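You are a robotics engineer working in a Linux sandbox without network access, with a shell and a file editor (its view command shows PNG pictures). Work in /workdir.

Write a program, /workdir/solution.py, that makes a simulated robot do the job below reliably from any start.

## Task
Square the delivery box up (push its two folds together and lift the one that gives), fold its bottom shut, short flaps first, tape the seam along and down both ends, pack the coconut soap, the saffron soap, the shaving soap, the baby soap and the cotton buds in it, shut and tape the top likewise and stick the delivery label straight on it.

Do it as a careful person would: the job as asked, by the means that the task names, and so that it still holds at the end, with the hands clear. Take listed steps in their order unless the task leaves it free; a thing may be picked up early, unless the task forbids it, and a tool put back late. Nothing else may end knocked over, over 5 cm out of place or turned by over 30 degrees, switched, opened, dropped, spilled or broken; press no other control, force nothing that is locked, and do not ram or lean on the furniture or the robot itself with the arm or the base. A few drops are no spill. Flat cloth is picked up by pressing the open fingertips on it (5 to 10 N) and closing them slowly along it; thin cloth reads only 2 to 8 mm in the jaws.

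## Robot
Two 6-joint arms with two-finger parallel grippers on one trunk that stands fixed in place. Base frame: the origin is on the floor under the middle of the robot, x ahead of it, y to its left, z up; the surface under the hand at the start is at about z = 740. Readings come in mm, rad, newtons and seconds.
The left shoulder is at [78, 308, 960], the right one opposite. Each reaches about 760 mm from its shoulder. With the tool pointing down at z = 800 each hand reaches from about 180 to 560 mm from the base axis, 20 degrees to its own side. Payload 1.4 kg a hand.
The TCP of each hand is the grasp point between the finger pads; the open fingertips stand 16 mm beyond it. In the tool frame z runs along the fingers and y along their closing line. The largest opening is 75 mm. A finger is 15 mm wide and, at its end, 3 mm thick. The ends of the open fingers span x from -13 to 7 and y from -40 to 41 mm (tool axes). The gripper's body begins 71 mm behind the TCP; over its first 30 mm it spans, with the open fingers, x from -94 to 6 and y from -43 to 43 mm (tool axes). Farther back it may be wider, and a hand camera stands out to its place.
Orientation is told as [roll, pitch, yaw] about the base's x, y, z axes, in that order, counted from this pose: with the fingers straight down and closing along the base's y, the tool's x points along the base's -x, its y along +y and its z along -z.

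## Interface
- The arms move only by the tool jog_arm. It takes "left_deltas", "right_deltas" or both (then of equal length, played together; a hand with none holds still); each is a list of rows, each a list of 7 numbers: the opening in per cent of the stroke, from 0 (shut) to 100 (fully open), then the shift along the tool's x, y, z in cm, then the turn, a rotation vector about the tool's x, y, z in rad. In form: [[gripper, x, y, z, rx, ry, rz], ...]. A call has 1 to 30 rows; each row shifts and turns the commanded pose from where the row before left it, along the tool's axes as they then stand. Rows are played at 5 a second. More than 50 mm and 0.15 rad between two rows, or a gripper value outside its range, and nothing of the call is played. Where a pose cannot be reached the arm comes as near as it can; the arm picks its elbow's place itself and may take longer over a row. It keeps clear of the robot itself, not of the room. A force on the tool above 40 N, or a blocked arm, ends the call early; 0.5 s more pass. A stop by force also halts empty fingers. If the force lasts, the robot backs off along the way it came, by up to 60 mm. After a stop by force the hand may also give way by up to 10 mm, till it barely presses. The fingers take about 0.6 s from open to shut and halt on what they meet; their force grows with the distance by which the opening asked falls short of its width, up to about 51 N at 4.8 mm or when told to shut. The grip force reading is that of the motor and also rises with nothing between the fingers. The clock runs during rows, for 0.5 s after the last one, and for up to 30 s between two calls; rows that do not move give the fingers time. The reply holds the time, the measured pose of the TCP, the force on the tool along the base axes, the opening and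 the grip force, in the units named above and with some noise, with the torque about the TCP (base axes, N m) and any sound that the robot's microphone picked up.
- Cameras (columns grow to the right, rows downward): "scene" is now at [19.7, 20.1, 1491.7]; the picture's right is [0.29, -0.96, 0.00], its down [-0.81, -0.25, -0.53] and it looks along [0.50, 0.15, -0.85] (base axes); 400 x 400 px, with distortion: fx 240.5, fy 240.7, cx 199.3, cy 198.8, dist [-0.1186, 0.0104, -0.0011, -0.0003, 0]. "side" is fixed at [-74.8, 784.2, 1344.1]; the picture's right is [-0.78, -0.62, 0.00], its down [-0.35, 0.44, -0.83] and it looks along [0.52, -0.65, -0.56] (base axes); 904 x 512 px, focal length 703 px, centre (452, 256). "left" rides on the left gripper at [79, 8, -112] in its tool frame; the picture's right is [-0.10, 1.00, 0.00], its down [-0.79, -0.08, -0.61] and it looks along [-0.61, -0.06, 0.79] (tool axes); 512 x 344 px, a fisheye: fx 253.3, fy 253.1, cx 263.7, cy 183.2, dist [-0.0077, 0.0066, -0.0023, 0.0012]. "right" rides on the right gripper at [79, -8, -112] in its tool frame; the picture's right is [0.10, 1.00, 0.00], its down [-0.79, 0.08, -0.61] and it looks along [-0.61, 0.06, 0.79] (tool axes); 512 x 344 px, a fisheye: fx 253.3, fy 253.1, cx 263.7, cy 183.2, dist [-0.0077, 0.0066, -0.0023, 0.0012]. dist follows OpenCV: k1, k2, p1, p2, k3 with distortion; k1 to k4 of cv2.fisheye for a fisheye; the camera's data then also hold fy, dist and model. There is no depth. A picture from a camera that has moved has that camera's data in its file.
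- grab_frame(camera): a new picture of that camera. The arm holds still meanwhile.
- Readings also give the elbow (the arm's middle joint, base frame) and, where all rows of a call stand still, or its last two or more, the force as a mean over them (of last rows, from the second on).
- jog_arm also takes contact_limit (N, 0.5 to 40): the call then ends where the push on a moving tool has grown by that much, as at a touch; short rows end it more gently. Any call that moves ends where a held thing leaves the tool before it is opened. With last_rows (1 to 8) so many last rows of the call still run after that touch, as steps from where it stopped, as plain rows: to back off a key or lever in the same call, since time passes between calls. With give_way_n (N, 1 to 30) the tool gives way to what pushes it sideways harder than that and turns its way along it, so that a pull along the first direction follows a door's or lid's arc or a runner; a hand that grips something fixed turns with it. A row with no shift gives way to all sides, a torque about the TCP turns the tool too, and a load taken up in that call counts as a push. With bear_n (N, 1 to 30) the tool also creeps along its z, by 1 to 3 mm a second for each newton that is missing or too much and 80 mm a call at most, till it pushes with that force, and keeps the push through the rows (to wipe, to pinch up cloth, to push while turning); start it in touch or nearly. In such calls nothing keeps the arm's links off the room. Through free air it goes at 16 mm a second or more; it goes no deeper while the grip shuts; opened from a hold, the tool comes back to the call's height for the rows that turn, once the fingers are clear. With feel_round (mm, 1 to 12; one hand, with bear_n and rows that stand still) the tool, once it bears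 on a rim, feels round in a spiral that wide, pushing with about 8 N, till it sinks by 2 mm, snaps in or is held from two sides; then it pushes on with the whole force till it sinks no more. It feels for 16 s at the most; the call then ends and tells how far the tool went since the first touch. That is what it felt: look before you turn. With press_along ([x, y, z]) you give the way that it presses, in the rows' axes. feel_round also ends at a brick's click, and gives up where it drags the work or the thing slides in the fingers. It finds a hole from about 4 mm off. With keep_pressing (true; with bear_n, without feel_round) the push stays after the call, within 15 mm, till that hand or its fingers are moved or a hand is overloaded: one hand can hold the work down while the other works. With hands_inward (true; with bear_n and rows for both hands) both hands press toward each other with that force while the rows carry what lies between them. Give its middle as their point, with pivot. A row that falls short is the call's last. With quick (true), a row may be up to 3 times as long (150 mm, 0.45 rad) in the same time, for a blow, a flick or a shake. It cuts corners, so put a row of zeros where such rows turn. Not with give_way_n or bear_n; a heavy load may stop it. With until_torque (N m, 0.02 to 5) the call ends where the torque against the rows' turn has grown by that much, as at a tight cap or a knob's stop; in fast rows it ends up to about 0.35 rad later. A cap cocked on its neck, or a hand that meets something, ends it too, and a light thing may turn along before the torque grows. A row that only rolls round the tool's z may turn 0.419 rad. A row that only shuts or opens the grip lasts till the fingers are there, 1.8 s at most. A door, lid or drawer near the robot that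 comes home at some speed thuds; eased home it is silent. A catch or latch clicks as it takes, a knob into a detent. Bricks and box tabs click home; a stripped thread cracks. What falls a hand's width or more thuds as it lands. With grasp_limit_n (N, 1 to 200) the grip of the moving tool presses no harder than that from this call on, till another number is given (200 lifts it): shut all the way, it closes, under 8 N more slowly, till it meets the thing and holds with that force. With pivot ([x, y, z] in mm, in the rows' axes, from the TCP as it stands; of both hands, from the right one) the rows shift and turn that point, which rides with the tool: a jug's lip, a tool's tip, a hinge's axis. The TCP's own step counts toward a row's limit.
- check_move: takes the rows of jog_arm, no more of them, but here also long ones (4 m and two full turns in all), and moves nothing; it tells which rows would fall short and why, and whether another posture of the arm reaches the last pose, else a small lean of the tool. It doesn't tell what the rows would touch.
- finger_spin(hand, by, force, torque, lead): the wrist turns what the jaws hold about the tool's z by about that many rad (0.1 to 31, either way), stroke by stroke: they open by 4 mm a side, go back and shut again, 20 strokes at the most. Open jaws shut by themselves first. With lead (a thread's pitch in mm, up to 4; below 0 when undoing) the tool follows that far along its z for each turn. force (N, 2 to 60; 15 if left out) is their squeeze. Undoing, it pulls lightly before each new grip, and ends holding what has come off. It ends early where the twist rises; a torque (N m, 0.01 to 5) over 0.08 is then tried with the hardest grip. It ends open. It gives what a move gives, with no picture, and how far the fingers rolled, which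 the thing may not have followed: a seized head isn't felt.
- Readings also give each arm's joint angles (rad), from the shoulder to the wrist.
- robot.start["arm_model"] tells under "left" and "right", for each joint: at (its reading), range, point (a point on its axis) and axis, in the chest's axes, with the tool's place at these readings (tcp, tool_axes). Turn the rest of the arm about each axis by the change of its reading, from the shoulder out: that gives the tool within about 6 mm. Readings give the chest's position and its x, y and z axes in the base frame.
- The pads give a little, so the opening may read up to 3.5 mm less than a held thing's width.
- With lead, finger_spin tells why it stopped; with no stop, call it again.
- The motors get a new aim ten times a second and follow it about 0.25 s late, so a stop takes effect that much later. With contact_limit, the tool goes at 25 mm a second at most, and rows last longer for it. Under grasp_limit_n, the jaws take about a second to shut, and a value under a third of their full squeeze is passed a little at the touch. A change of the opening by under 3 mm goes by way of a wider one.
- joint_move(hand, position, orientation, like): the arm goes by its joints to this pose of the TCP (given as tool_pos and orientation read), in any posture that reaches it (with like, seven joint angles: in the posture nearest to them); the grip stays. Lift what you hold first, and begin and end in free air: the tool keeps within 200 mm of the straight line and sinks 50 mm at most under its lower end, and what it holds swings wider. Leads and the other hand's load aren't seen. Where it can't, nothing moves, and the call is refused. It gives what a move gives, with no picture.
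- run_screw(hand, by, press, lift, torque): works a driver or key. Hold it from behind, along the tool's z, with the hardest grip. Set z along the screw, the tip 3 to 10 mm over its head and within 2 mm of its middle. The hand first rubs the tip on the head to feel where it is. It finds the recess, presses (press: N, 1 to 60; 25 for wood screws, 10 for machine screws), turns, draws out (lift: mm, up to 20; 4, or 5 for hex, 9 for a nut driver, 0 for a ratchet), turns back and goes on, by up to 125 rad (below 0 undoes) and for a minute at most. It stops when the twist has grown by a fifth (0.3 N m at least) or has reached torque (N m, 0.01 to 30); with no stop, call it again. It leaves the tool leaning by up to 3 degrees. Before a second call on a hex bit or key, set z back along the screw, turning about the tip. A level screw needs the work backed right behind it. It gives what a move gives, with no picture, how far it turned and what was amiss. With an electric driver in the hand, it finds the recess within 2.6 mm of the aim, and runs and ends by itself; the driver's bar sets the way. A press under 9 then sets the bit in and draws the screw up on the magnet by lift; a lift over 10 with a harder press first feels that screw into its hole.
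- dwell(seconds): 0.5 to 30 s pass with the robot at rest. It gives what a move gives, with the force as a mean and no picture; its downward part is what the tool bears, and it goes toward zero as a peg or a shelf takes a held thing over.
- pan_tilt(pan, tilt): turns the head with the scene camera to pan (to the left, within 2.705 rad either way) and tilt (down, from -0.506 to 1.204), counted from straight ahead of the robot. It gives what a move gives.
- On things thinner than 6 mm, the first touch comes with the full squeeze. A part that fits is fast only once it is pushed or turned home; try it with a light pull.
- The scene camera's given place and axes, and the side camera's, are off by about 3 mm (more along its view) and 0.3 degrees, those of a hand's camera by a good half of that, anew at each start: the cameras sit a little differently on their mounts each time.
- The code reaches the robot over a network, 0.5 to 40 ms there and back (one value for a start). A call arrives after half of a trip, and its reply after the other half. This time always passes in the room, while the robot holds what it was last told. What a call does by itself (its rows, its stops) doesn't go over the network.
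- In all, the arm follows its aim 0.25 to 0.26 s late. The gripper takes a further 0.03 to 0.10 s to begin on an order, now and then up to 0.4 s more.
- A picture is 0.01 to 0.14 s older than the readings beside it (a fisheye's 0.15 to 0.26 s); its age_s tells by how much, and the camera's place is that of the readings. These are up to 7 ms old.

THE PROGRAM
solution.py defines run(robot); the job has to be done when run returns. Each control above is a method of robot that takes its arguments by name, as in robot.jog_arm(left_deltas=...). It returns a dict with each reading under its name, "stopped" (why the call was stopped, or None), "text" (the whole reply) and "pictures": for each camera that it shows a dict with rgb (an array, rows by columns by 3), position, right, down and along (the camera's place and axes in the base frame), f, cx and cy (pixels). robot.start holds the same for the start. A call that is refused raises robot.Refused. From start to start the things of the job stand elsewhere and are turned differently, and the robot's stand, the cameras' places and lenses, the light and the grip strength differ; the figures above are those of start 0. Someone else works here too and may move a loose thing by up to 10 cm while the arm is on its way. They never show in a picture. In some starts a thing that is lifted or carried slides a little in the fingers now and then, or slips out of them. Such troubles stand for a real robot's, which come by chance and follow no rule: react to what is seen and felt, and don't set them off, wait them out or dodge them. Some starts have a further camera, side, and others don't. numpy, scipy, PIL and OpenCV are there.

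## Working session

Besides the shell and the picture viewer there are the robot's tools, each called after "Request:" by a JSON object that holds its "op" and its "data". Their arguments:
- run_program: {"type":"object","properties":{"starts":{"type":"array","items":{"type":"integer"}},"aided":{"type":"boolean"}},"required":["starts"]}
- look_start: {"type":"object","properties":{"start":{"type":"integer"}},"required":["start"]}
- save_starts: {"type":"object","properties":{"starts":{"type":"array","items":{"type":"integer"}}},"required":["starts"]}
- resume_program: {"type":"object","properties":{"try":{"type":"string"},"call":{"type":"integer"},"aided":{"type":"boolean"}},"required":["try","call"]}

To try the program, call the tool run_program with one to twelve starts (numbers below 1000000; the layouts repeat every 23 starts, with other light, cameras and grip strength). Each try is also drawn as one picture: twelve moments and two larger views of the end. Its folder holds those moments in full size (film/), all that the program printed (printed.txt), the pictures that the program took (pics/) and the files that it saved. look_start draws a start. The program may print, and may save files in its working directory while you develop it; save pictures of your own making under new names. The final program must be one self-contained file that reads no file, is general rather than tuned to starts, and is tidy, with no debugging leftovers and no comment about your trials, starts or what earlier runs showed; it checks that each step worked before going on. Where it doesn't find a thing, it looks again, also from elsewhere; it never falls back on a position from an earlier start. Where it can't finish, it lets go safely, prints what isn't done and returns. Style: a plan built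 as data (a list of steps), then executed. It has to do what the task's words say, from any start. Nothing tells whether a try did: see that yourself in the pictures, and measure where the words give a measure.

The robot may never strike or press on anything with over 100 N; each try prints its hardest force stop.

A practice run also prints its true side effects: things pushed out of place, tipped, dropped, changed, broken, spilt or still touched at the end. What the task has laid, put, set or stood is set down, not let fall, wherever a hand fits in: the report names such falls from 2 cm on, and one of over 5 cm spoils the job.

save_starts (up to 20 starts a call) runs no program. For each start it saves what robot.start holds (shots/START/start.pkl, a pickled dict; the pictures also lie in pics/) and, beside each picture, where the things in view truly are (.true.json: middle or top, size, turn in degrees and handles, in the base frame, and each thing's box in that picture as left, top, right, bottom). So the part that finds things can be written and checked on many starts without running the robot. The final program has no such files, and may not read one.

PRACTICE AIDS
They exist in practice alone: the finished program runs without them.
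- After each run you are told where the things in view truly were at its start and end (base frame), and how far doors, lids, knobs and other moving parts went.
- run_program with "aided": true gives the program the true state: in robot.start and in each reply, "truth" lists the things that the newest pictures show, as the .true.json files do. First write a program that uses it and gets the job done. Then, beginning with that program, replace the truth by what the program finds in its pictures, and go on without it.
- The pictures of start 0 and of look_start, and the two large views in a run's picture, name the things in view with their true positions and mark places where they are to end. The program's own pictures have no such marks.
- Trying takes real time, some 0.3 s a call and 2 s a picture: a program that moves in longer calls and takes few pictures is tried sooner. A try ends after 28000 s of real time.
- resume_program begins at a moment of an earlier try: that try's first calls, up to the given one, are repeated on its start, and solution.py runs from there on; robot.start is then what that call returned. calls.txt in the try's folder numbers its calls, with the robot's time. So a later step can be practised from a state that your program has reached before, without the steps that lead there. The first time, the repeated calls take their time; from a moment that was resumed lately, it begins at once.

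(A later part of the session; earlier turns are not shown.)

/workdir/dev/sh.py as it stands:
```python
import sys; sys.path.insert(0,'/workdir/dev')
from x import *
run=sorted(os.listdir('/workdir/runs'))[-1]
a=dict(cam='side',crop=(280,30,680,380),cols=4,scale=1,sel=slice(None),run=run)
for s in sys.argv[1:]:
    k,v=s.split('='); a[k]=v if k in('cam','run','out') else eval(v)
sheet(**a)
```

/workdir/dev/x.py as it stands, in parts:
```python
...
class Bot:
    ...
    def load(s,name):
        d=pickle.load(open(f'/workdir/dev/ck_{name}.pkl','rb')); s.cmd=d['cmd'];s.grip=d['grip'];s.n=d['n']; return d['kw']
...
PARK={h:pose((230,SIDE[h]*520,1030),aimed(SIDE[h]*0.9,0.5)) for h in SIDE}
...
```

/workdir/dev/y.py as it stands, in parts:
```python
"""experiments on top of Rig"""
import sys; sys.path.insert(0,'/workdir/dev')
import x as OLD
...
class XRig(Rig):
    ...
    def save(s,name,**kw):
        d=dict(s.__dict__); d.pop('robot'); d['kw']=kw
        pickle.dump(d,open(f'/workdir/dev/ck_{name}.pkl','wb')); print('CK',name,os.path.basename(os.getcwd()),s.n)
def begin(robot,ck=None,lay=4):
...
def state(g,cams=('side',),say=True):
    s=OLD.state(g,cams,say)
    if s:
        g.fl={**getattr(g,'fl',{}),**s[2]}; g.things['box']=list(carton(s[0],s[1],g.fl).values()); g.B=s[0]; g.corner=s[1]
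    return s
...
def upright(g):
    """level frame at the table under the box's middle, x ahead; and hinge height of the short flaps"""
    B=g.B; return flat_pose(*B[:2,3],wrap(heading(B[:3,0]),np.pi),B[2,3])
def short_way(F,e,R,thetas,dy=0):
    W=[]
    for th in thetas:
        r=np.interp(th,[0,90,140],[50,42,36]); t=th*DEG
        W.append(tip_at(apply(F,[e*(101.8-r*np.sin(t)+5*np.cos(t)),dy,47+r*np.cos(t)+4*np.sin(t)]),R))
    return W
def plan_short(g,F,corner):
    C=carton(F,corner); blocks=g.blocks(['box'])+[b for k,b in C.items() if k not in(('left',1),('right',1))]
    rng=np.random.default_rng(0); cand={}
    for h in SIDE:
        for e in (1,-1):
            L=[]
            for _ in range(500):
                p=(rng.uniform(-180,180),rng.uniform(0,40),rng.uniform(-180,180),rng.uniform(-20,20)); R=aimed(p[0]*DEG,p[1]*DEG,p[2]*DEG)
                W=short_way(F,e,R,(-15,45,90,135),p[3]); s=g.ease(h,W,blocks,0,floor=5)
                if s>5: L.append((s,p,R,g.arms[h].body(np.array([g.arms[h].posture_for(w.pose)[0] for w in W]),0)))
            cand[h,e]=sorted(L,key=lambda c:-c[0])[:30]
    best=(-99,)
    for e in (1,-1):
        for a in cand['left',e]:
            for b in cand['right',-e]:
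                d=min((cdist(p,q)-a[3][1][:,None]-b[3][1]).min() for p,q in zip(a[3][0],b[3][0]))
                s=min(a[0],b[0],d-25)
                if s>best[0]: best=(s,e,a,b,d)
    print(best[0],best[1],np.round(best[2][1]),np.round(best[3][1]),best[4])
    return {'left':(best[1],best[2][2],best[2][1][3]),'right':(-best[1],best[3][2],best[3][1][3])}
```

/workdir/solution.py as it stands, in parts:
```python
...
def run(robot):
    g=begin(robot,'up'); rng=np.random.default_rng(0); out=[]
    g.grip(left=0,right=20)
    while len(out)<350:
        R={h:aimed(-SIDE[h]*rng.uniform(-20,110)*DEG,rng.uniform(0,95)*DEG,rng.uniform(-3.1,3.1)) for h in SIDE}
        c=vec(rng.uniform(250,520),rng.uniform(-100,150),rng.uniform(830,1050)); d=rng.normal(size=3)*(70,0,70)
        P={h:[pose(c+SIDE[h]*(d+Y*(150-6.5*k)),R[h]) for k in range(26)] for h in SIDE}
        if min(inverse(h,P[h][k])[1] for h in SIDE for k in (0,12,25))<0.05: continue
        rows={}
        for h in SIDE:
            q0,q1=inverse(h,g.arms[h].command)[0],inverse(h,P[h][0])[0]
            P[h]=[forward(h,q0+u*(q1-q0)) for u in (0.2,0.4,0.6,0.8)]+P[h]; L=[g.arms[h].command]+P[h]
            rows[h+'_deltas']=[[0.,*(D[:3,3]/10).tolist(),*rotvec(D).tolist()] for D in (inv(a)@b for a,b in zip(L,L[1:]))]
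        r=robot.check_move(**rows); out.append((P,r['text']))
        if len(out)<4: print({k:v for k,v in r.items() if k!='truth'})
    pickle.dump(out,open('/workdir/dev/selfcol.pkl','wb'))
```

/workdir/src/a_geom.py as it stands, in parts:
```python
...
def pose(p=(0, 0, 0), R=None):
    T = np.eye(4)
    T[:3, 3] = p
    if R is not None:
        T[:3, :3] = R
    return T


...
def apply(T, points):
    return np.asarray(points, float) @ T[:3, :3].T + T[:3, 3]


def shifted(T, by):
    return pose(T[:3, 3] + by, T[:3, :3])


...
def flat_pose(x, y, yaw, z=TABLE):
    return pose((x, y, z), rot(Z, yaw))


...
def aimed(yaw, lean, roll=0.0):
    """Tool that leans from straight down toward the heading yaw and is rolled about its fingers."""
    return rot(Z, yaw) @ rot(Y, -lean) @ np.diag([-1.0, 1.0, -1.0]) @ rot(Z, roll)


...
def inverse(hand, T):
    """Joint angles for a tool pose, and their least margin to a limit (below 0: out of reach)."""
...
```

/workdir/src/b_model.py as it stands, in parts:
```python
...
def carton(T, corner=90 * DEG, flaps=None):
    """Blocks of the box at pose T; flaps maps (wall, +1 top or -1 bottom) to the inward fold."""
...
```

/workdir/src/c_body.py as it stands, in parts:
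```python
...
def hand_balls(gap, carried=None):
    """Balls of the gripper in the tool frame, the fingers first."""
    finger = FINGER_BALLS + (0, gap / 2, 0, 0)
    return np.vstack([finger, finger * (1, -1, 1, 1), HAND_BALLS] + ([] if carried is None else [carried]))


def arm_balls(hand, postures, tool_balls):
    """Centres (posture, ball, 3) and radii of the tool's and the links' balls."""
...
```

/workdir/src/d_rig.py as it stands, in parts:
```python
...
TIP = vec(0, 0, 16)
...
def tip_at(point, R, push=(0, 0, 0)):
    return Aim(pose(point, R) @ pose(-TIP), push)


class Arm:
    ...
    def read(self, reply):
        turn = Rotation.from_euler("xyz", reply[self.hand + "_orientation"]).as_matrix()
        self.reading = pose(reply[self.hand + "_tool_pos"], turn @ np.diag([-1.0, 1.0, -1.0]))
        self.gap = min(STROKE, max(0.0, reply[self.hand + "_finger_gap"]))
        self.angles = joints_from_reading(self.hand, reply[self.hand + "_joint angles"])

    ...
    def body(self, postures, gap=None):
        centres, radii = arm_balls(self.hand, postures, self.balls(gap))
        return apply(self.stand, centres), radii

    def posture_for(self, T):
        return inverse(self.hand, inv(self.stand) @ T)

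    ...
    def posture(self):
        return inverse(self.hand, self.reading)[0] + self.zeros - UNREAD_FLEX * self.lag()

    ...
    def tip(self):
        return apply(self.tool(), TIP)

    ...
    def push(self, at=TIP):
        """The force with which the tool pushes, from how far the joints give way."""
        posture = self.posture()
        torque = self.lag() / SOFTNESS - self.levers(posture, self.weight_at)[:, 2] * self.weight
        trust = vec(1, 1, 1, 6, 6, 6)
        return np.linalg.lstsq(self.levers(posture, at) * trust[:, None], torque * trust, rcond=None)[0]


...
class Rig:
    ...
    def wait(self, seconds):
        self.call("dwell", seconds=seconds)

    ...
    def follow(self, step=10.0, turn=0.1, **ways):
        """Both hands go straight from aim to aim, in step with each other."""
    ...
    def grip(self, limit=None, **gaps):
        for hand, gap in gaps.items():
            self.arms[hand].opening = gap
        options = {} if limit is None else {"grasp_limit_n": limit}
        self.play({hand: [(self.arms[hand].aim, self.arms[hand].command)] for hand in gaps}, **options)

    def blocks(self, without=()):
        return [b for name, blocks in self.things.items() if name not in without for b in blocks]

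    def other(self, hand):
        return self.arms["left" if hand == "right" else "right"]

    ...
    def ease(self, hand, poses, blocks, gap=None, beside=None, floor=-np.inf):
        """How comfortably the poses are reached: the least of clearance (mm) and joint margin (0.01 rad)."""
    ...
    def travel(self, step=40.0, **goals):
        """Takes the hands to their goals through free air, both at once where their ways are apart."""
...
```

Request:
{"op": "resume_program", "data": {"try": "017_start4", "call": 56}}

```text
start 4: the program ran to its end; ended at 100 s after 351 calls; force stops 0; side effects: none; picture: runs/019_start4/film.png
truly, at the start (base frame, mm): delivery box middle [410.0, 200.0, 742.0], turned -90.0 degrees; coconut soap middle [316.0, 441.0, 766.0], turned 145.0 degrees; delivery box inside top [365.0, 200.0, 813.0], turned -90.0 degrees; saffron soap middle [543.0, 493.0, 766.0], turned 148.0 degrees; shaving soap middle [514.0, 339.0, 760.0], turned 90.0 degrees; baby soap middle [582.0, 207.0, 764.0], turned 98.0 degrees; cotton buds middle [578.0, 395.0, 762.0], turned -89.0 degrees; delivery label middle [313.0, -135.0, 815.0], turned -90.0 degrees; delivery box back bottom flap middle [324.0, 60.0, 751.0], turned to 0.0 degrees (shut 90.0, open 0.0); label feeder middle [351.0, -135.0, 777.0], turned -90.0 degrees; delivery box back wall middle [410.0, 60.0, 751.0], turned to 178.0 degrees (shut 90.0, open 0.0); delivery box front bottom flap middle [324.0, 200.0, 742.0], turned to 0.0 degrees (shut 90.0, open 0.0); delivery box left bottom flap middle [328.0, 230.0, 748.0], turned to 0.0 degrees (shut 90.0, open 0.0); delivery box back top flap middle [496.0, 60.0, 751.0], turned to 0.0 degrees (shut 90.0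, open 0.0); delivery box left wall middle [410.0, 230.0, 748.0], turned to 2.0 degrees (shut 90.0, open 0.0); display hook middle [352.0, 542.0, 751.0], turned -87.0 degrees
truly, at the end (base frame, mm): delivery box middle [426.0, 194.0, 861.0], turned -179.0 degrees; coconut soap middle [316.0, 441.0, 766.0], turned 145.0 degrees; delivery box inside top [428.0, 122.0, 906.0], turned -179.0 degrees; saffron soap middle [543.0, 493.0, 766.0], turned 148.0 degrees; shaving soap middle [514.0, 339.0, 760.0], turned 90.0 degrees; baby soap middle [582.0, 207.0, 764.0], turned 98.0 degrees; cotton buds middle [578.0, 395.0, 762.0], turned -89.0 degrees; delivery label middle [313.0, -135.0, 815.0], turned -90.0 degrees; display hook middle [352.0, 542.0, 751.0], turned -87.0 degrees; pink face cloth middle [381.0, -421.0, 760.0], its own corners [[315.0, -353.0, 748.0], [306.0, -480.0, 744.0], [458.0, -497.0, 745.0], [459.0, -319.0, 743.0]], 33% lying open; display hook middle [352.0, 603.0, 751.0], turned -92.0 degrees; display hook middle [352.0, 659.0, 751.0], turned -88.0 degrees; red price ticket middle [465.0, 535.0, 755.0], turned -87.0 degrees; thumb nut middle [465.0, 605.0, 747.0], turned -90.0 degrees; purple bath sock middle [430.0, -674.0, 745.0], its own corners (two of the hem, then the upper outer ends) [[311.0, -576.0, 748.0], [400.0, -739.0, 746.0], [582.0, -737.0, 747.0], [579.0, -675.0, 750.0]], the middle of its top edge [414.0, -656.0, 745.0], 100% lying open; delivery box front bottom flap middle [426.0, 193.0, 948.0], turned to 0.1 degrees (shut 90.0, open 0.0)
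truly, parts that move: delivery box back bottom flap turns from 90 (shut) to 0 (open) degrees: 0 at the start, 0 to 0 on the way, 0 at the end; delivery box back wall turns from 90 (shut) to 0 (open) degrees: 178 at the start, 178 to 178 on the way, 178 at the end; delivery box front bottom flap turns from 90 (shut) to 0 (open) degrees: 0 at the start, 0 to 0.1 on the way, 0.1 at the end; delivery box left bottom flap turns from 90 (shut) to 0 (open) degrees: 0 at the start, 0 to 0 on the way, 0 at the end; delivery box back top flap turns from 90 (shut) to 0 (open) degrees: 0 at the start, 0 to 0 on the way, 0 at the end; delivery box left wall turns from 90 (shut) to 0 (open) degrees: 2 at the start, 2 to 2 on the way, 2 at the end
{'stopped': None, 'text': 'every row is in reach', 'every row is in reach': '', 'pictures': {}}
{'stopped': None, 'text': 'every row is in reach', 'every row is in reach': '', 'pictures': {}}
{'stopped': None, 'text': 'every row is in reach', 'every row is in reach': '', 'pictures': {}}
```

```bash
cd /workdir && cat > /tmp/s.py <<'E'
import sys,re; sys.path.insert(0,'/workdir/dev')
from y import *
out=pickle.load(open('/workdir/dev/selfcol.pkl','rb'))
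T=[t for _,t in out if 'every' not in t]; print(len(T)); print(T[0][:600]); print(set(re.sub(r'[\d.]+','',w) for t in T for w in re.findall(r'the arm would [a-z\' ]+',t)))
names=['fin']*(2*len(FINGER_BALLS))+['cyl']*3+['body']*16+['stalk']*4+['cam']+['up']*5+['fore']*6+['q4']*3+['q5']*2
res=[];ok=[]
for P,t in out:
    Q={h:np.array([inverse(h,p)[0] for p in P[h]]) for h in SIDE}
    (a,ra),(b,rb)=[arm_balls(h,Q[h],hand_balls(0)) for h in SIDE]
    D=np.array([cdist(p,q)-ra[:,None]-rb for p,q in zip(a,b)])
    m=re.search(r'rows? (\d+)[^:]*: the arm would meet the other',t)
    k=int(m[1])-1 if m else D.min((1,2)).argmin()
    i,j=np.unravel_index(D[k].argmin(),D[k].shape)
    (res if m else ok).append(('-'.join(sorted((names[i],names[j]))),round(D[k].min()),k))
for L in (res,[o for o in ok if o[1]<10]):
  for n in sorted(set(r[0] for r in L)): print(n,sorted(r[1] for r in L if r[0]==n and r[2]>4))
  print()
E
python3 /tmp/s.py
```

```text
73
left hand would fall short: row 5, 6, 7, 8, 9, 10, 11, 12, 13, 14, 15, 16, 17, 18, 19, 20, 21, 22, 23, 24, 25, 26, 27, 28, 29, 30 (row 5: the arm would meet the robot's body; short by 55.0 mm and 0.157 rad; another posture of the arm reaches the last pose)
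{'the arm would meet the other arm', "the arm would meet the robot's body"}
body-body [-18]
body-cyl [-25, -22]
body-fin [-18, -12, -2]
body-fore [-11]
body-q4 [-4, 6]
body-q5 [-17, -15, -13, -10, -4, -2, 0, 3]
cam-cyl [-23]
cam-fore [-13]
cam-q4 [-24]
cam-q5 [-37, -28, -26, -20, -17, -15, -11]
cam-stalk [-23]
cyl-fin [-17, -7]
cyl-q4 [-3]
cyl-q5 [-14]
fin-fin [-17]
fin-q4 [8, 9]
fin-q5 [-17, -4, -4, -1]
fore-q5 [-12, -6, -4, 11, 38]
q4-q5 [-17, -16, -9]
q5-q5 [-26]
q5-up [-6]

body-body [-27, -26, -25, -24, -24, -23, -19, -18, -15, -15, -10, -3, 3]
body-cam [-29, -27, -27, -25, -24, -23, -19, -14, -11, -9, -8, -6]
body-cyl [-47, -43, -30]
body-fin [-25, -24, -24, -22, -17, -16, -14, -14, -13, -12, -8, -7, -7, -6, -5, 0, 5]
body-fore [-42, -41, -32, -2, 1]
body-q4 [-46, -38, -28, -22, -7, 2]
body-q5 [-49, -46, -46, -44, -39, -39, -35, -24, -22, -16, -12, -1]
cam-cam [-1, 8]
cam-cyl [-46, -36, -30, -28, -21, -4]
cam-fin [-33, -28, -20, -20, -20, -19, -11, -10, -8, -2, 6, 6, 8]
cam-fore [-29, -5]
cam-q4 [-29]
cam-q5 [-51, -47, -1, 3, 4]
cyl-cyl [-63, -55, -48]
cyl-fin [-44, -32, -31, -30, -25]
cyl-fore [-60, -50]
cyl-q4 [-57, -30]
cyl-q5 [-66, -63, -61, -61, -59, -53, -49, -45, -43, -33, -32, -14]
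fin-fin [-17, -15, -15, -11, -8, -7, -6, -2, 6, 7]
fin-q4 [-41, -38, -37, -30, -25, -24, -23, -8, -7, 8]
fin-q5 [-42, -36, -33, -17, 8]
fore-q4 [-64, -60, -51]
fore-q5 [-62, -54, -38, -36, -8, -5]
q4-q4 [-63, -30, -22]
q4-q5 [-64, -55, -55, -55, -39, -10, -8]
q4-up [-28]
q5-q5 [-35]
q5-stalk [-37]
q5-up [-30, -21, -18, -2, -1]
```

```bash
cd /workdir && cat >> src/d_rig.py <<'E'


def best_choice(score, low, high, seeds=(), tries=400, enough=np.inf):
    """The values between low and high that score best: a random search that narrows round the leaders."""
    random, low, high = np.random.default_rng(0), vec(*low), vec(*high)
    leaders = []
    for attempt in range(tries):
        if attempt < len(seeds):
            values = np.clip(seeds[attempt], low, high)
        elif attempt < tries // 4:
            values = random.uniform(low, high)
        else:
            left = 1 - attempt / tries
            parent = leaders[int(random.uniform() * left * len(leaders))][1]
            spread = (high - low) * (0.03 + 0.25 * left) * random.uniform(0.2, 1)
            values = np.clip(parent + spread * random.normal(size=len(low)) * (random.uniform(size=len(low)) < 0.6), low, high)
        floor = leaders[-1][0] if len(leaders) == 8 else -np.inf
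        leaders = sorted(leaders + [(score(values, floor), values)], key=lambda leader: -leader[0])[:8]
        if leaders[0][0] >= enough:
            break
    return leaders[0]
E
python3 - <<'E'
s=open('/workdir/dev/y.py').read()
s=s[:s.index('def plan_short')]+'''def plan_short(g,F,corner,top=135):
    C=carton(F,corner,{('front',1):-10*DEG,('back',1):-10*DEG}); blocks=g.blocks(['box'])+[b for k,b in C.items() if k in ('front','back','left','right',('front',1),('back',1))]
    res=[]
    for e in (1,-1):
        def P(v): return {h:(e*SIDE[h],aimed(-SIDE[h]*p[0]*DEG,p[1]*DEG,SIDE[h]*p[2]*DEG),SIDE[h]*p[3]) for h,p in zip(SIDE,(v[:4],v[4:]))}
        def score(v,floor):
            s=99;B=[]
            for h,p in P(v).items():
                W=short_way(F,p[0],p[1],(-30,45,90,top),p[2]); s=min(s,g.ease(h,W,blocks,0,floor=floor))
                if s<=floor: return s
                B.append(g.arms[h].body(np.array([g.arms[h].posture_for(w.pose)[0] for w in W]),0))
            return min(s,min((cdist(p,q)-B[0][1][:,None]-B[1][1]).min() for p,q in zip(B[0][0],B[1][0]))-20)
        s,v=best_choice(score,(0,0,-150,-35)*2,(150,55,150,35)*2,tries=900); print(e,round(s),v.round(0),end=' | '); res.append((s,P(v)))
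    print(); return max(res,key=lambda r:r[0])[1]
class Fake:
    start=pickle.load(open('/workdir/shots/4/start.pkl','rb'))
LAY=pickle.load(open('/workdir/dev/layouts.pkl','rb'))
'''
open('/workdir/dev/y.py','w').write(s)
E
cat > /tmp/t.py <<'E'
import sys,time; sys.path.insert(0,'/workdir/dev')
from y import *
for lay,x,y in ((4,423,122),(5,350,120),(6,495,20),(8,440,-70)):
    g=begin(Fake,None,lay); g.things['stuff'].pop()
    for z in (862,794):
        t=time.time(); plan_short(g,flat_pose(x,y,0,z),90*DEG)
print(time.time()-t)
E
python3 /tmp/t.py
```

```text
1 8 [66. 30. 15.  9. 49. 31. 37. 13.] | -1 -1 [47. 26. 85. 27. 51. 44. 39. 11.] | 
1 5 [ 34.  24.   1. -26.  57.  36.  50.  16.] | -1 -9 [ 31.  33. -23.  -7.  61.  50. -55.  30.] | 
1 7 [103.  28.  27. -26.  52.  33.  47.   5.] | -1 2 [ 12.  34. -69. -30.  71.  40.  18.  -1.] | 
1 15 [88. 20. -8. 17. 78. 26. 23.  9.] | -1 -2 [ 24.  20. -96. -29.  70.  34.  14.  -8.] | 
1 -5 [ 20.  43.  53.  22.  14.  40. 150.  19.] | -1 -12 [  95.   34. -146.   35.   63.   41. -150.    8.] | 
1 -8 [  70.   55. -130.   32.   55.   10.  -29.   20.] | -1 4 [37. 36. 58. 32. 44. 40. 44. 17.] | 
1 -11 [ 53.  55. -34.  34.  81.   0. -86.  32.] | -1 -10 [   2.   34.  -61.  -16.   60.   22. -150.   35.] | 
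1 -11 [ 53.  55. -34.  34.  81.   0. -86.  32.] | -1 5 [45. 35. 53. 20.  0. 22. 66. 35.] | 
2.3026928901672363
```

```bash
cd /workdir
cat >> dev/y.py <<'E'
SPIRAL=[(-22,75,0,0),(-6,60,0,0),(8,51,1,1),(20,42,1.5,2),(30,30,1.5,3),(37,15,0.5,3.5),(38,0,0,3.5),(36,-20,0,3),(34,-42,0,3)]
def spiral(F,e,R,dy=0,S=SPIRAL): return [tip_at(apply(F,[e*(101.8-u),dy,47+w]),R,F[:3,:3]@vec(-e*fx,0,-fz)) for u,w,fx,fz in S]
def plan_one(g,F,e):
    C=carton(F,g.corner); blocks=g.blocks(['box'])+[b for k,b in C.items() if k in ('front','back',('front',1),('back',1))]
    res=[]
    for h in SIDE:
        o=g.other(h); bes=o.body(o.posture())
        R=lambda p:aimed(-SIDE[h]*p[0]*DEG,p[1]*DEG,SIDE[h]*p[2]*DEG)
        def score(p,floor):
            W=spiral(F,e,R(p)); s=g.ease(h,W[::4],blocks,0,bes,floor)
            return s if s<floor else min(s,15+g.ease(h,W[-1:],[C['left'],C['right']],0))
        s,v=best_choice(score,(0,0,-150),(150,55,150),tries=250); print(h,e,round(s),v.round(0),end=' | '); res.append((s,h,R(v)))
    print(); return max(res,key=lambda r:r[0])[1:]
E
cat > /tmp/t.py <<'E'
import sys,time; sys.path.insert(0,'/workdir/dev')
from y import *
for lay,x,y in ((4,423,122),(5,350,120),(6,495,20),(8,440,-70)):
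    g=begin(Fake,None,lay); g.things['stuff'].pop()
    for h,a in g.arms.items(): a.reading=a.command=PARK[h]
    for e in (1,-1): plan_one(type('G',(),{'__getattr__':lambda s,k:90*DEG if k=='corner' else getattr(g,k)})(),flat_pose(x,y,0,862),e)
E
python3 /tmp/t.py
cat > solution.py <<'E'
import sys; sys.path.insert(0,'/workdir/dev')
from y import *
def run(robot):
    g=begin(robot,'up'); g.grip(left=0,right=0)
    cams=('side','scene')
    for e,hold in ((1,0),(-1,8)):
        F=upright(g); h,R=plan_one(g,F,e); W=spiral(F,e,R)
        g.travel(**{h:W[0]})
        for w in (W[1:3],W[3:5],W[5:7],W[7:]):
            g.follow(5,**{h:w}); state(g,cams[:1]); print(g.arms[h].tip()-apply(w[-1].pose,TIP),g.arms[h].push())
        if hold: g.wait(hold)
        g.follow(10,**{h:spiral(F,e,R,0,[(30,0,0,0),(10,50,0,0),(0,85,0,0)])}); state(g,cams)
        g.travel(**{h:PARK[h]});state(g,cams)
    g.save('short')
E
```

```text
left 1 0 [64. 30. 24.] | right 1 -3 [25. 47. 84.] | 
left -1 10 [ 127.    0. -132.] | right -1 8 [  3.  34. 138.] | 
left 1 18 [ 0. 21.  0.] | right 1 8 [ 15.  32. 149.] | 
left -1 13 [43. 30. 42.] | right -1 13 [46. 32. 37.] | 
left 1 -3 [23. 49. 71.] | right 1 3 [12. 54.  6.] | 
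left -1 9 [  6.  51. 119.] | right -1 9 [  6.  51. 119.] | 
left 1 3 [ 22.  35. 133.] | right 1 14 [ 5. 38.  4.] | 
left -1 12 [ 19.  21. 147.] | right -1 9 [  2.  51. 122.] | 
```

Request:
{"op": "resume_program", "data": {"try": "017_start4", "call": 56, "aided": true}}

```text
start 4: the program ran to its end; ended at 148 s after 32 calls; force stops 0; side effects: none; picture: runs/020_start4/film.png
truly, at the start (base frame, mm): delivery box middle [410.0, 200.0, 742.0], turned -90.0 degrees; coconut soap middle [316.0, 441.0, 766.0], turned 145.0 degrees; delivery box inside top [365.0, 200.0, 813.0], turned -90.0 degrees; saffron soap middle [543.0, 493.0, 766.0], turned 148.0 degrees; shaving soap middle [514.0, 339.0, 760.0], turned 90.0 degrees; baby soap middle [582.0, 207.0, 764.0], turned 98.0 degrees; cotton buds middle [578.0, 395.0, 762.0], turned -89.0 degrees; delivery label middle [313.0, -135.0, 815.0], turned -90.0 degrees; delivery box back bottom flap middle [324.0, 60.0, 751.0], turned to 0.0 degrees (shut 90.0, open 0.0); label feeder middle [351.0, -135.0, 777.0], turned -90.0 degrees; delivery box back wall middle [410.0, 60.0, 751.0], turned to 178.0 degrees (shut 90.0, open 0.0); delivery box front bottom flap middle [324.0, 200.0, 742.0], turned to 0.0 degrees (shut 90.0, open 0.0); delivery box left bottom flap middle [328.0, 230.0, 748.0], turned to 0.0 degrees (shut 90.0, open 0.0); delivery box back top flap middle [496.0, 60.0, 751.0], turned to 0.0 degrees (shut 90.0, open 0.0); delivery box left wall middle [410.0, 230.0, 748.0], turned to 2.0 degrees (shut 90.0, open 0.0); display hook middle [352.0, 542.0, 751.0], turned -87.0 degrees
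truly, at the end (base frame, mm): delivery box middle [436.0, 199.0, 861.0], turned 179.0 degrees; coconut soap middle [316.0, 441.0, 766.0], turned 145.0 degrees; delivery box inside top [434.0, 127.0, 906.0], turned 179.0 degrees; saffron soap middle [543.0, 493.0, 766.0], turned 148.0 degrees; shaving soap middle [514.0, 339.0, 760.0], turned 90.0 degrees; baby soap middle [582.0, 207.0, 764.0], turned 98.0 degrees; cotton buds middle [578.0, 395.0, 762.0], turned -89.0 degrees; delivery label middle [313.0, -135.0, 815.0], turned -90.0 degrees; display hook middle [352.0, 542.0, 751.0], turned -87.0 degrees; pink face cloth middle [381.0, -421.0, 760.0], its own corners [[315.0, -353.0, 748.0], [306.0, -480.0, 744.0], [458.0, -497.0, 745.0], [459.0, -319.0, 743.0]], 33% lying open; display hook middle [352.0, 603.0, 751.0], turned -92.0 degrees; display hook middle [352.0, 659.0, 751.0], turned -88.0 degrees; red price ticket middle [465.0, 535.0, 755.0], turned -87.0 degrees; thumb nut middle [465.0, 605.0, 747.0], turned -90.0 degrees; purple bath sock middle [430.0, -674.0, 745.0], its own corners (two of the hem, then the upper outer ends) [[311.0, -576.0, 748.0], [400.0, -739.0, 746.0], [582.0, -737.0, 747.0], [579.0, -675.0, 750.0]], the middle of its top edge [414.0, -656.0, 745.0], 100% lying open; delivery box front bottom flap middle [436.0, 199.0, 948.0], turned to -0.4 degrees (shut 90.0, open 0.0)
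truly, parts that move: delivery box back bottom flap turns from 90 (shut) to 0 (open) degrees: 0 at the start, -0.4 to 0 on the way, -0.4 at the end; delivery box back wall turns from 90 (shut) to 0 (open) degrees: 178 at the start, 92.8 to 178 on the way, 94.2 at the end; delivery box front bottom flap turns from 90 (shut) to 0 (open) degrees: 0 at the start, -0.4 to 0.1 on the way, -0.4 at the end; delivery box left bottom flap turns from 90 (shut) to 0 (open) degrees: 0 at the start, 0 to 59.1 on the way, 26.4 at the end; delivery box back top flap turns from 90 (shut) to 0 (open) degrees: 0 at the start, 0 to 2.4 on the way, 0.6 at the end; delivery box left wall turns from 90 (shut) to 0 (open) degrees: 2 at the start, 2 to 87.2 on the way, 85.8 at the end; delivery box left top flap turns from 90 (shut) to 0 (open) degrees: 0 at the start, 0 to 0 on the way, 0 at the end; delivery box right bottom flap turns from 90 (shut) to 0 (open) degrees: 0 at the start, 0 to 43.4 on the way, 23.2 at the end
left 1 1 [58. 23. 49.] | right 1 -3 [25. 49. 75.] | 
60 box [417. 121. 861.] x [-1.   -0.01 -0.  ] z [-0.  0.  1.] c 86.6 bb=0 fb=0 lb=5 rb=0 lt=0
[ 5.82  3.03 10.08] [-0.84 -0.61 -3.23]
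62 box [416. 120. 861.] x [-1.   -0.01 -0.  ] z [-0.  0.  1.] c 87.2 bb=0 fb=0 lb=14 rb=0 lt=0
[18.52  2.14 28.89] [-0.81 -1.3  -9.02]
64 box [355. 127. 862.] x [-1.    0.02  0.  ] z [0. 0. 1.] c 86.5 bb=0 fb=0 lb=20 rb=0 bt=1 ft=-0 lt=0
[-4.29  5.9   4.23] [ 1.04 -1.15 -5.83]
66 box [392. 123. 884.] x [-0.96  0.02  0.28] z [ 0.28 -0.02  0.96] c 86.6 bb=0 fb=-0 lb=59 bt=2 ft=-2 lt=0
[20.54  1.38 31.  ] [  1.65  -2.08 -10.45]
69 box [362. 129. 861.] x [-1.    0.05 -0.  ] z [-0. -0.  1.] c 86.5 bb=0 fb=-0 lb=26 rb=0 ft=-1 lt=0
left -1 14 [ 142.    0. -142.] | right -1 10 [19. 41. 50.] | 
75 box [362. 130. 861.] x [-1.    0.05  0.  ] z [ 0. -0.  1.] c 86.5 bb=0 fb=-0 lb=26 rb=14 rt=1
[-1.58 -0.24 12.33] [ 0.46 -0.72 -8.99]
77 box [381. 128. 861.] x [-1.    0.04  0.  ] z [ 0. -0.  1.] c 85.8 bb=0 fb=-0 lb=26 rb=37 rt=1
[ 7.12 -3.26  5.63] [ 0.43 -0.28 -6.39]
79 box [425. 126. 861.] x [-1.    0.02  0.  ] z [0. 0. 1.] c 85.8 bb=-0 fb=-0 lb=26 rb=33 bt=1 rt=1
[ 5.89 -3.15  3.03] [-0.82 -0.01 -5.2 ]
81 box [425. 126. 861.] x [-1.    0.02 -0.  ] z [-0.  0.  1.] c 85.7 bb=-0 fb=-0 rb=43 bt=1 ft=-0 rt=1
[14.64 -8.32 31.8 ] [ -1.02  -2.03 -21.63]
85 box [429. 127. 861.] x [-1.    0.03  0.  ] z [0. 0. 1.] c 85.8 bb=-0 fb=-0 lb=26 rb=23 bt=1 rt=1
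CK short 020_start4 88
```

```bash
cd /workdir && cat >> dev/y.py <<'E'
def arcway(F,e,R,thetas,f=4.5,dy=0,r=59):
    n=F[:3,:3]@vec(-e,0,-1); cs=[R@vec(a,b,0) for a in (-7,7) for b in (-3,3)]; W=[]
    for th in thetas:
        t=th*DEG; nn=F[:3,:3]@vec(-e*np.cos(t),0,-np.sin(t)); c=max(cs,key=lambda c:c@n); c=c-F[:3,1]*(c@F[:3,1])
        off=1.8+max(0,11.5*np.sin(30*DEG-t)); u,w=r*np.sin(t)-off*np.cos(t),r*np.cos(t)+off*np.sin(t)
        W.append(tip_at(apply(F,[e*(101.8-u),dy,47+w])-c,R,-Z*f))
    return W
E
cat > solution.py <<'E'
import sys; sys.path.insert(0,'/workdir/dev')
from y import *
def run(robot):
    g=begin(robot,'up'); g.grip(left=0,right=0)
    cams=('side','scene')
    for e,hold,R in ((1,0,aimed(-20*DEG,33*DEG,-20*DEG)),(-1,8,aimed(-90*DEG,8*DEG,-90*DEG))):
        F=upright(g); h='left'; a=arcway(F,e,R,[0],0)[0]
        g.travel(**{h:shifted(a.pose,[e*4,0,18])}); g.follow(5,left=a)
        for th,f in (((0,10,20),5),((30,45,60),4),((75,90),3),((105,120),3),((135,145),3)):
            w=arcway(F,e,R,th,f); g.follow(5,**{h:w}); state(g,cams[:1]); print(th,g.arms[h].tip()-apply(w[-1].pose,TIP),g.arms[h].push())
        if hold: g.wait(hold)
        g.follow(10,**{h:spiral(F,e,R,0,[(35,0,0,0),(20,50,0,0),(10,85,0,0)])}); state(g,cams)
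        g.travel(**{h:PARK[h]});state(g,cams)
    g.save('short')
E
```

```text
(no output)
```

Request:
{"op": "resume_program", "data": {"try": "017_start4", "call": 56, "aided": true}}

```text
start 4: the program ran to its end; ended at 151 s after 38 calls; force stops 0; side effects: none; picture: runs/021_start4/film.png
truly, at the start (base frame, mm): delivery box middle [410.0, 200.0, 742.0], turned -90.0 degrees; coconut soap middle [316.0, 441.0, 766.0], turned 145.0 degrees; delivery box inside top [365.0, 200.0, 813.0], turned -90.0 degrees; saffron soap middle [543.0, 493.0, 766.0], turned 148.0 degrees; shaving soap middle [514.0, 339.0, 760.0], turned 90.0 degrees; baby soap middle [582.0, 207.0, 764.0], turned 98.0 degrees; cotton buds middle [578.0, 395.0, 762.0], turned -89.0 degrees; delivery label middle [313.0, -135.0, 815.0], turned -90.0 degrees; delivery box back bottom flap middle [324.0, 60.0, 751.0], turned to 0.0 degrees (shut 90.0, open 0.0); label feeder middle [351.0, -135.0, 777.0], turned -90.0 degrees; delivery box back wall middle [410.0, 60.0, 751.0], turned to 178.0 degrees (shut 90.0, open 0.0); delivery box front bottom flap middle [324.0, 200.0, 742.0], turned to 0.0 degrees (shut 90.0, open 0.0); delivery box left bottom flap middle [328.0, 230.0, 748.0], turned to 0.0 degrees (shut 90.0, open 0.0); delivery box back top flap middle [496.0, 60.0, 751.0], turned to 0.0 degrees (shut 90.0, open 0.0); delivery box left wall middle [410.0, 230.0, 748.0], turned to 2.0 degrees (shut 90.0, open 0.0); display hook middle [352.0, 542.0, 751.0], turned -87.0 degrees
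truly, at the end (base frame, mm): delivery box middle [395.0, 186.0, 861.0], turned -176.0 degrees; coconut soap middle [316.0, 441.0, 766.0], turned 145.0 degrees; delivery box inside top [400.0, 115.0, 906.0], turned -176.0 degrees; saffron soap middle [543.0, 493.0, 766.0], turned 148.0 degrees; shaving soap middle [514.0, 339.0, 760.0], turned 90.0 degrees; baby soap middle [582.0, 207.0, 764.0], turned 98.0 degrees; cotton buds middle [578.0, 395.0, 762.0], turned -89.0 degrees; delivery label middle [313.0, -135.0, 815.0], turned -90.0 degrees; display hook middle [352.0, 542.0, 751.0], turned -87.0 degrees; pink face cloth middle [381.0, -421.0, 760.0], its own corners [[315.0, -353.0, 748.0], [306.0, -480.0, 744.0], [458.0, -497.0, 745.0], [459.0, -319.0, 743.0]], 33% lying open; display hook middle [352.0, 603.0, 751.0], turned -92.0 degrees; display hook middle [352.0, 659.0, 751.0], turned -88.0 degrees; red price ticket middle [465.0, 535.0, 755.0], turned -87.0 degrees; thumb nut middle [465.0, 605.0, 747.0], turned -90.0 degrees; delivery box front bottom flap middle [395.0, 186.0, 948.0], turned to 0.1 degrees (shut 90.0, open 0.0); purple bath sock middle [430.0, -674.0, 745.0], its own corners (two of the hem, then the upper outer ends) [[311.0, -576.0, 748.0], [400.0, -739.0, 746.0], [582.0, -737.0, 747.0], [579.0, -675.0, 750.0]], the middle of its top edge [414.0, -656.0, 745.0], 100% lying open
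truly, parts that move: delivery box back bottom flap turns from 90 (shut) to 0 (open) degrees: 0 at the start, -1.8 to 0 on the way, -1.5 at the end; delivery box back wall turns from 90 (shut) to 0 (open) degrees: 178 at the start, 93.3 to 178 on the way, 94.4 at the end; delivery box front bottom flap turns from 90 (shut) to 0 (open) degrees: 0 at the start, 0 to 0.1 on the way, 0.1 at the end; delivery box left bottom flap turns from 90 (shut) to 0 (open) degrees: 0 at the start, -0.4 to 2.9 on the way, -0.4 at the end; delivery box back top flap turns from 90 (shut) to 0 (open) degrees: 0 at the start, 0 to 8 on the way, 1.4 at the end; delivery box left wall turns from 90 (shut) to 0 (open) degrees: 2 at the start, 2 to 86.7 on the way, 85.7 at the end; delivery box right bottom flap turns from 90 (shut) to 0 (open) degrees: 0 at the start, 0 to 48.7 on the way, 26.9 at the end; delivery box left top flap turns from 90 (shut) to 0 (open) degrees: 0 at the start, 0 to 0 on the way, 0 at the end
61 box [378. 118. 861.] x [-1.   -0.07 -0.  ] z [-0. -0.  1.] c 86.2 bb=0 fb=0 lb=2 rb=0 ft=-0 lt=0
(0, 10, 20) [ -9.38   7.75 -24.47] [-1.02  0.3   0.31]
63 box [336. 114. 861.] x [-0.99 -0.12 -0.  ] z [-0. -0.  1.] c 86.1 bb=0 fb=0 lb=2 bt=1 ft=-0 lt=0
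(30, 45, 60) [-10.73   6.88 -15.29] [-0.03 -0.   -1.08]
65 box [319. 112. 861.] x [-0.99 -0.13  0.  ] z [ 0. -0.  1.] c 86.1 bb=0 fb=0 lb=3 bt=1 ft=-0 lt=0
(75, 90) [-5.49  5.6  -6.12] [ 0.46 -0.56 -2.35]
67 box [310. 112. 861.] x [-0.99 -0.14 -0.  ] z [-0.  0.  1.] c 86.1 bb=0 fb=0 lb=2 bt=1 ft=-0 lt=0
(105, 120) [-12.27   7.55 -10.75] [ 0.69 -0.64 -1.85]
69 box [316. 113. 866.] x [-0.99 -0.13  0.04] z [0.04 0.   1.  ] c 86.1 bb=0 fb=0 lb=-0 bt=1 ft=-0 lt=0
(135, 145) [-9.68  7.42 -1.54] [ 2.13 -1.65 -5.3 ]
72 box [315. 115. 861.] x [-0.99 -0.11  0.  ] z [0. 0. 1.] c 86.0 bb=0 fb=0 lb=-0 rb=0 ft=-0 lt=0
79 box [316. 116. 861.] x [-0.99 -0.11  0.  ] z [0. 0. 1.] c 86.7 bb=0 fb=0 lb=-0 rb=12 rt=1
(0, 10, 20) [-7.94  1.29  2.75] [ 0.66 -0.22 -6.44]
81 box [331. 117. 861.] x [-0.99 -0.11  0.  ] z [0. 0. 1.] c 85.7 bb=-0 fb=0 lb=-0 rb=40 rt=1
(30, 45, 60) [-4.37  1.22  4.32] [ 0.27 -0.51 -6.74]
83 box [375. 117. 861.] x [-1.   -0.09  0.  ] z [ 0. -0.  1.] c 85.0 bb=-1 fb=0 rb=39 bt=1 ft=0 rt=1
(75, 90) [ 6.67 -0.37  8.01] [-1.13 -1.48 -8.1 ]
85 box [379. 115. 861.] x [-1.   -0.08 -0.  ] z [-0. -0.  1.] c 85.1 bb=-1 fb=0 rb=45 bt=2 ft=-2 rt=1
(105, 120) [ 8.79  0.68 22.54] [ -1.26  -4.32 -18.35]
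87 box [380. 107. 861.] x [-1.   -0.09 -0.  ] z [-0. -0.  1.] c 84.9 bb=-2 fb=0 rb=49 bt=8 ft=-6 rt=1
(135, 145) [19.18 -8.68 31.31] [ -1.54  -5.57 -23.75]
91 box [395. 114. 861.] x [-1.   -0.07  0.  ] z [0. 0. 1.] c 85.6 bb=-2 fb=0 lb=-0 rb=27 bt=1 rt=1
CK short 021_start4 94
```

```bash
cd /workdir && python3 dev/sh.py cols=5 scale=1.2 'crop=(360,40,660,340)' 'sel=slice(0,10)'
```

```text
(no output)
```

View /workdir/view/a.jpg

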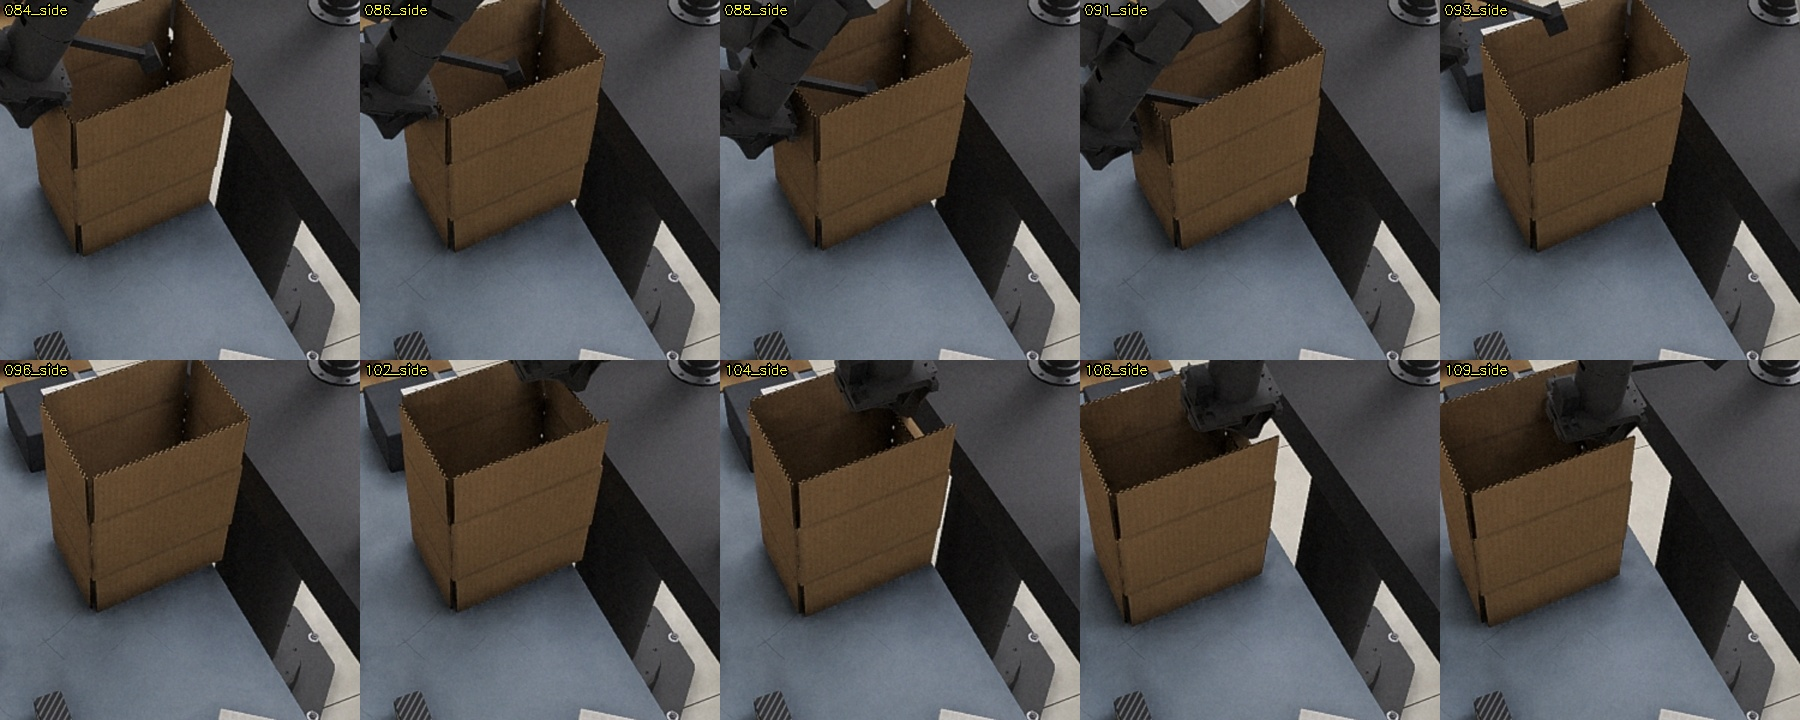

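```bash
cd /workdir
cat >> dev/y.py <<'E'
def foldway(F,e,R,thetas,dy=0,r=52):
    n=F[:3,:3]@vec(-e,0,-1); c=max([R@vec(a,b,0) for a in (-7,7) for b in (-3,3)],key=lambda c:c@n); c=c-F[:3,1]*(c@F[:3,1]); W=[]
    for th in thetas:
        t=th*DEG; rr=np.interp(th,[0,60,90,135],[r+4,r,r-8,r]); u,w=rr*np.sin(t)-1.8*np.cos(t),rr*np.cos(t)+1.8*np.sin(t)
        W.append(tip_at(apply(F,[e*(101.8-u),dy,47+w])-c,R,F[:3,:3]@vec(-e*np.cos(t),0,-np.sin(t))*np.interp(th,[0,35],[0,2.4])))
    return W
def plan_held(g,F,e,mode='pinch',tries=500):
    C=carton(F); others=g.blocks(['box']); res=[]
    for h in SIDE:
        o=g.other(h).hand; s=SIDE[o]; side='back' if s>0 else 'front'
        R=lambda p:rot(X,-SIDE[h]*p[0]*DEG)@rot(Y,-p[1]*DEG)@aimed(0,0,SIDE[h]*p[2]*DEG)
        def H(p):
            if mode=='pinch': return F@pose((0,s*71.8,50.6),rot(X,-s*8*DEG))@pose((p[4],0,58),rot(Y,-p[5]*DEG)@aimed(0,0))
            return tip_at(apply(F,(-e*112,s*p[7],30)),rot(X,-s*p[4]*DEG)@rot(Y,-p[5]*DEG)@aimed(0,0,s*p[6]*DEG)).pose
        def score(p,floor):
            if mode=='pinch': v=g.ease(o,[H(p)],others,0,None,floor)
            else: v=min(g.ease(o,[H(p)],others,0,None,floor),30+3*g.ease(o,[H(p)],list(C.values()),0,None,floor))
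            if v<=floor: return v
            W=foldway(F,e,R(p),(-25,45,90,135),p[3]*SIDE[h]); bes=g.arms[o].body(g.arms[o].posture_for(H(p))[0],0)
            v=min(v,g.ease(h,W,others,0,bes,floor))
            if v<=floor: return v
            return min(v,18+g.ease(h,W,[C['front',1],C['back',1],C['left'],C['right']],0))
        lo,hi=((-85,-20),(85,80)) if mode=='pinch' else ((0,-30,-120,-10),(80,80,120,10))
        sc,v=best_choice(score,(-20,-20,-120,-20)+lo,(40,60,120,20)+hi,tries=tries); print(h,e,round(sc),v.round(0),end=' | '); res.append((sc,h,R(v),v[3]*SIDE[h],H(v)))
    print(); return max(res,key=lambda r:r[0])[1:]
E
cat > /tmp/t.py <<'E'
import sys,time; sys.path.insert(0,'/workdir/dev')
from y import *
for mode in ('pinch','block'):
  for lay,x,y in ((4,400,122),(5,350,120),(6,490,20),(8,420,-70)):
    g=begin(Fake,None,lay); g.things['stuff'].pop()
    for e in (1,-1): print(mode,lay,end=' ');plan_held(g,flat_pose(x,y,0,862),e,mode)
E
python3 /tmp/t.py
```

```text
pinch 4 left 1 29 [  8.  29.  14.  -4. -22.  78.] | right 1 7 [ 40.  28. -62.  20.  17.   4.] | 
pinch 4 left -1 21 [ 21.  14. 116.  20.  85.  38.] | right -1 25 [24. 25. 69. -3. 85. 16.] | 
pinch 5 left 1 34 [  4.  34.   9.  -2. -65.  59.] | right 1 18 [ 26.  24. 120.   7. -83.  59.] | 
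pinch 5 left -1 22 [24. 27. 77.  4. 82. 25.] | right -1 27 [21. 17. 96. 15. 73.  9.] | 
pinch 6 left 1 9 [ 40.  29. -68.  -2. -41.  80.] | right 1 5 [36. 42. 69. 18. 85. 43.] | 
pinch 6 left -1 21 [ 25.  18. 113.  18.  76.  60.] | right -1 21 [ 21.  14. 116.  20.  85.  38.] | 
pinch 8 left 1 15 [ 31.  49. 117.  14. -72.  66.] | right 1 31 [ 17.  34.  10. -20. -69.  44.] | 
pinch 8 left -1 25 [29. 19. 83. -5. 85. 19.] | right -1 17 [16. 42. 50. 13. 77. 30.] | 
block 4 left 1 30 [ 16.  14. 102.  14.  12.  40. -26.   9.] | right 1 6 [ 38.  27. -62.   1.   5.  35. 101.   2.] | 
block 4 left -1 31 [16. -2. 93. 12. 80.  0.  1.  4.] | right -1 10 [ 16.  10.   1.  19.  59.   5. -13.   7.] | 
block 5 left 1 28 [ 18.  13. 101.   8.   5.  37. -17.  -1.] | right 1 5 [ 40.  27. -59.  -1.   0.  20.  82.  -0.] | 
block 5 left -1 35 [  4.   7.  -2.  -9.  74.  -5. -19.   4.] | right -1 29 [ 24.  16.  61. -11.  58.  -7. -35.  -1.] | 
block 6 left 1 15 [ 28.  41. 109.  -7.  51.  53.  82.  -3.] | right 1 14 [ 21.  54.  43. -15.  32.  76.  54.  -2.] | 
block 6 left -1 14 [ 34.  29. 103.  -8.  41.  32. 107.  -0.] | right -1 14 [ 34.  21. 120. -15.  32.  32.  89.  -0.] | 
block 8 left 1 16 [ 40.  22. 101.  -4.  23.  41.  97.  -5.] | right 1 23 [ 32.  13. 106.  -3.  22.  31.  90.  -4.] | 
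block 8 left -1 23 [ -2.  22.  15.  18.  72.  -0. -24.   8.] | right -1 22 [ 11.  29.  65.  18.  77.   0. -25.   7.] | 
```

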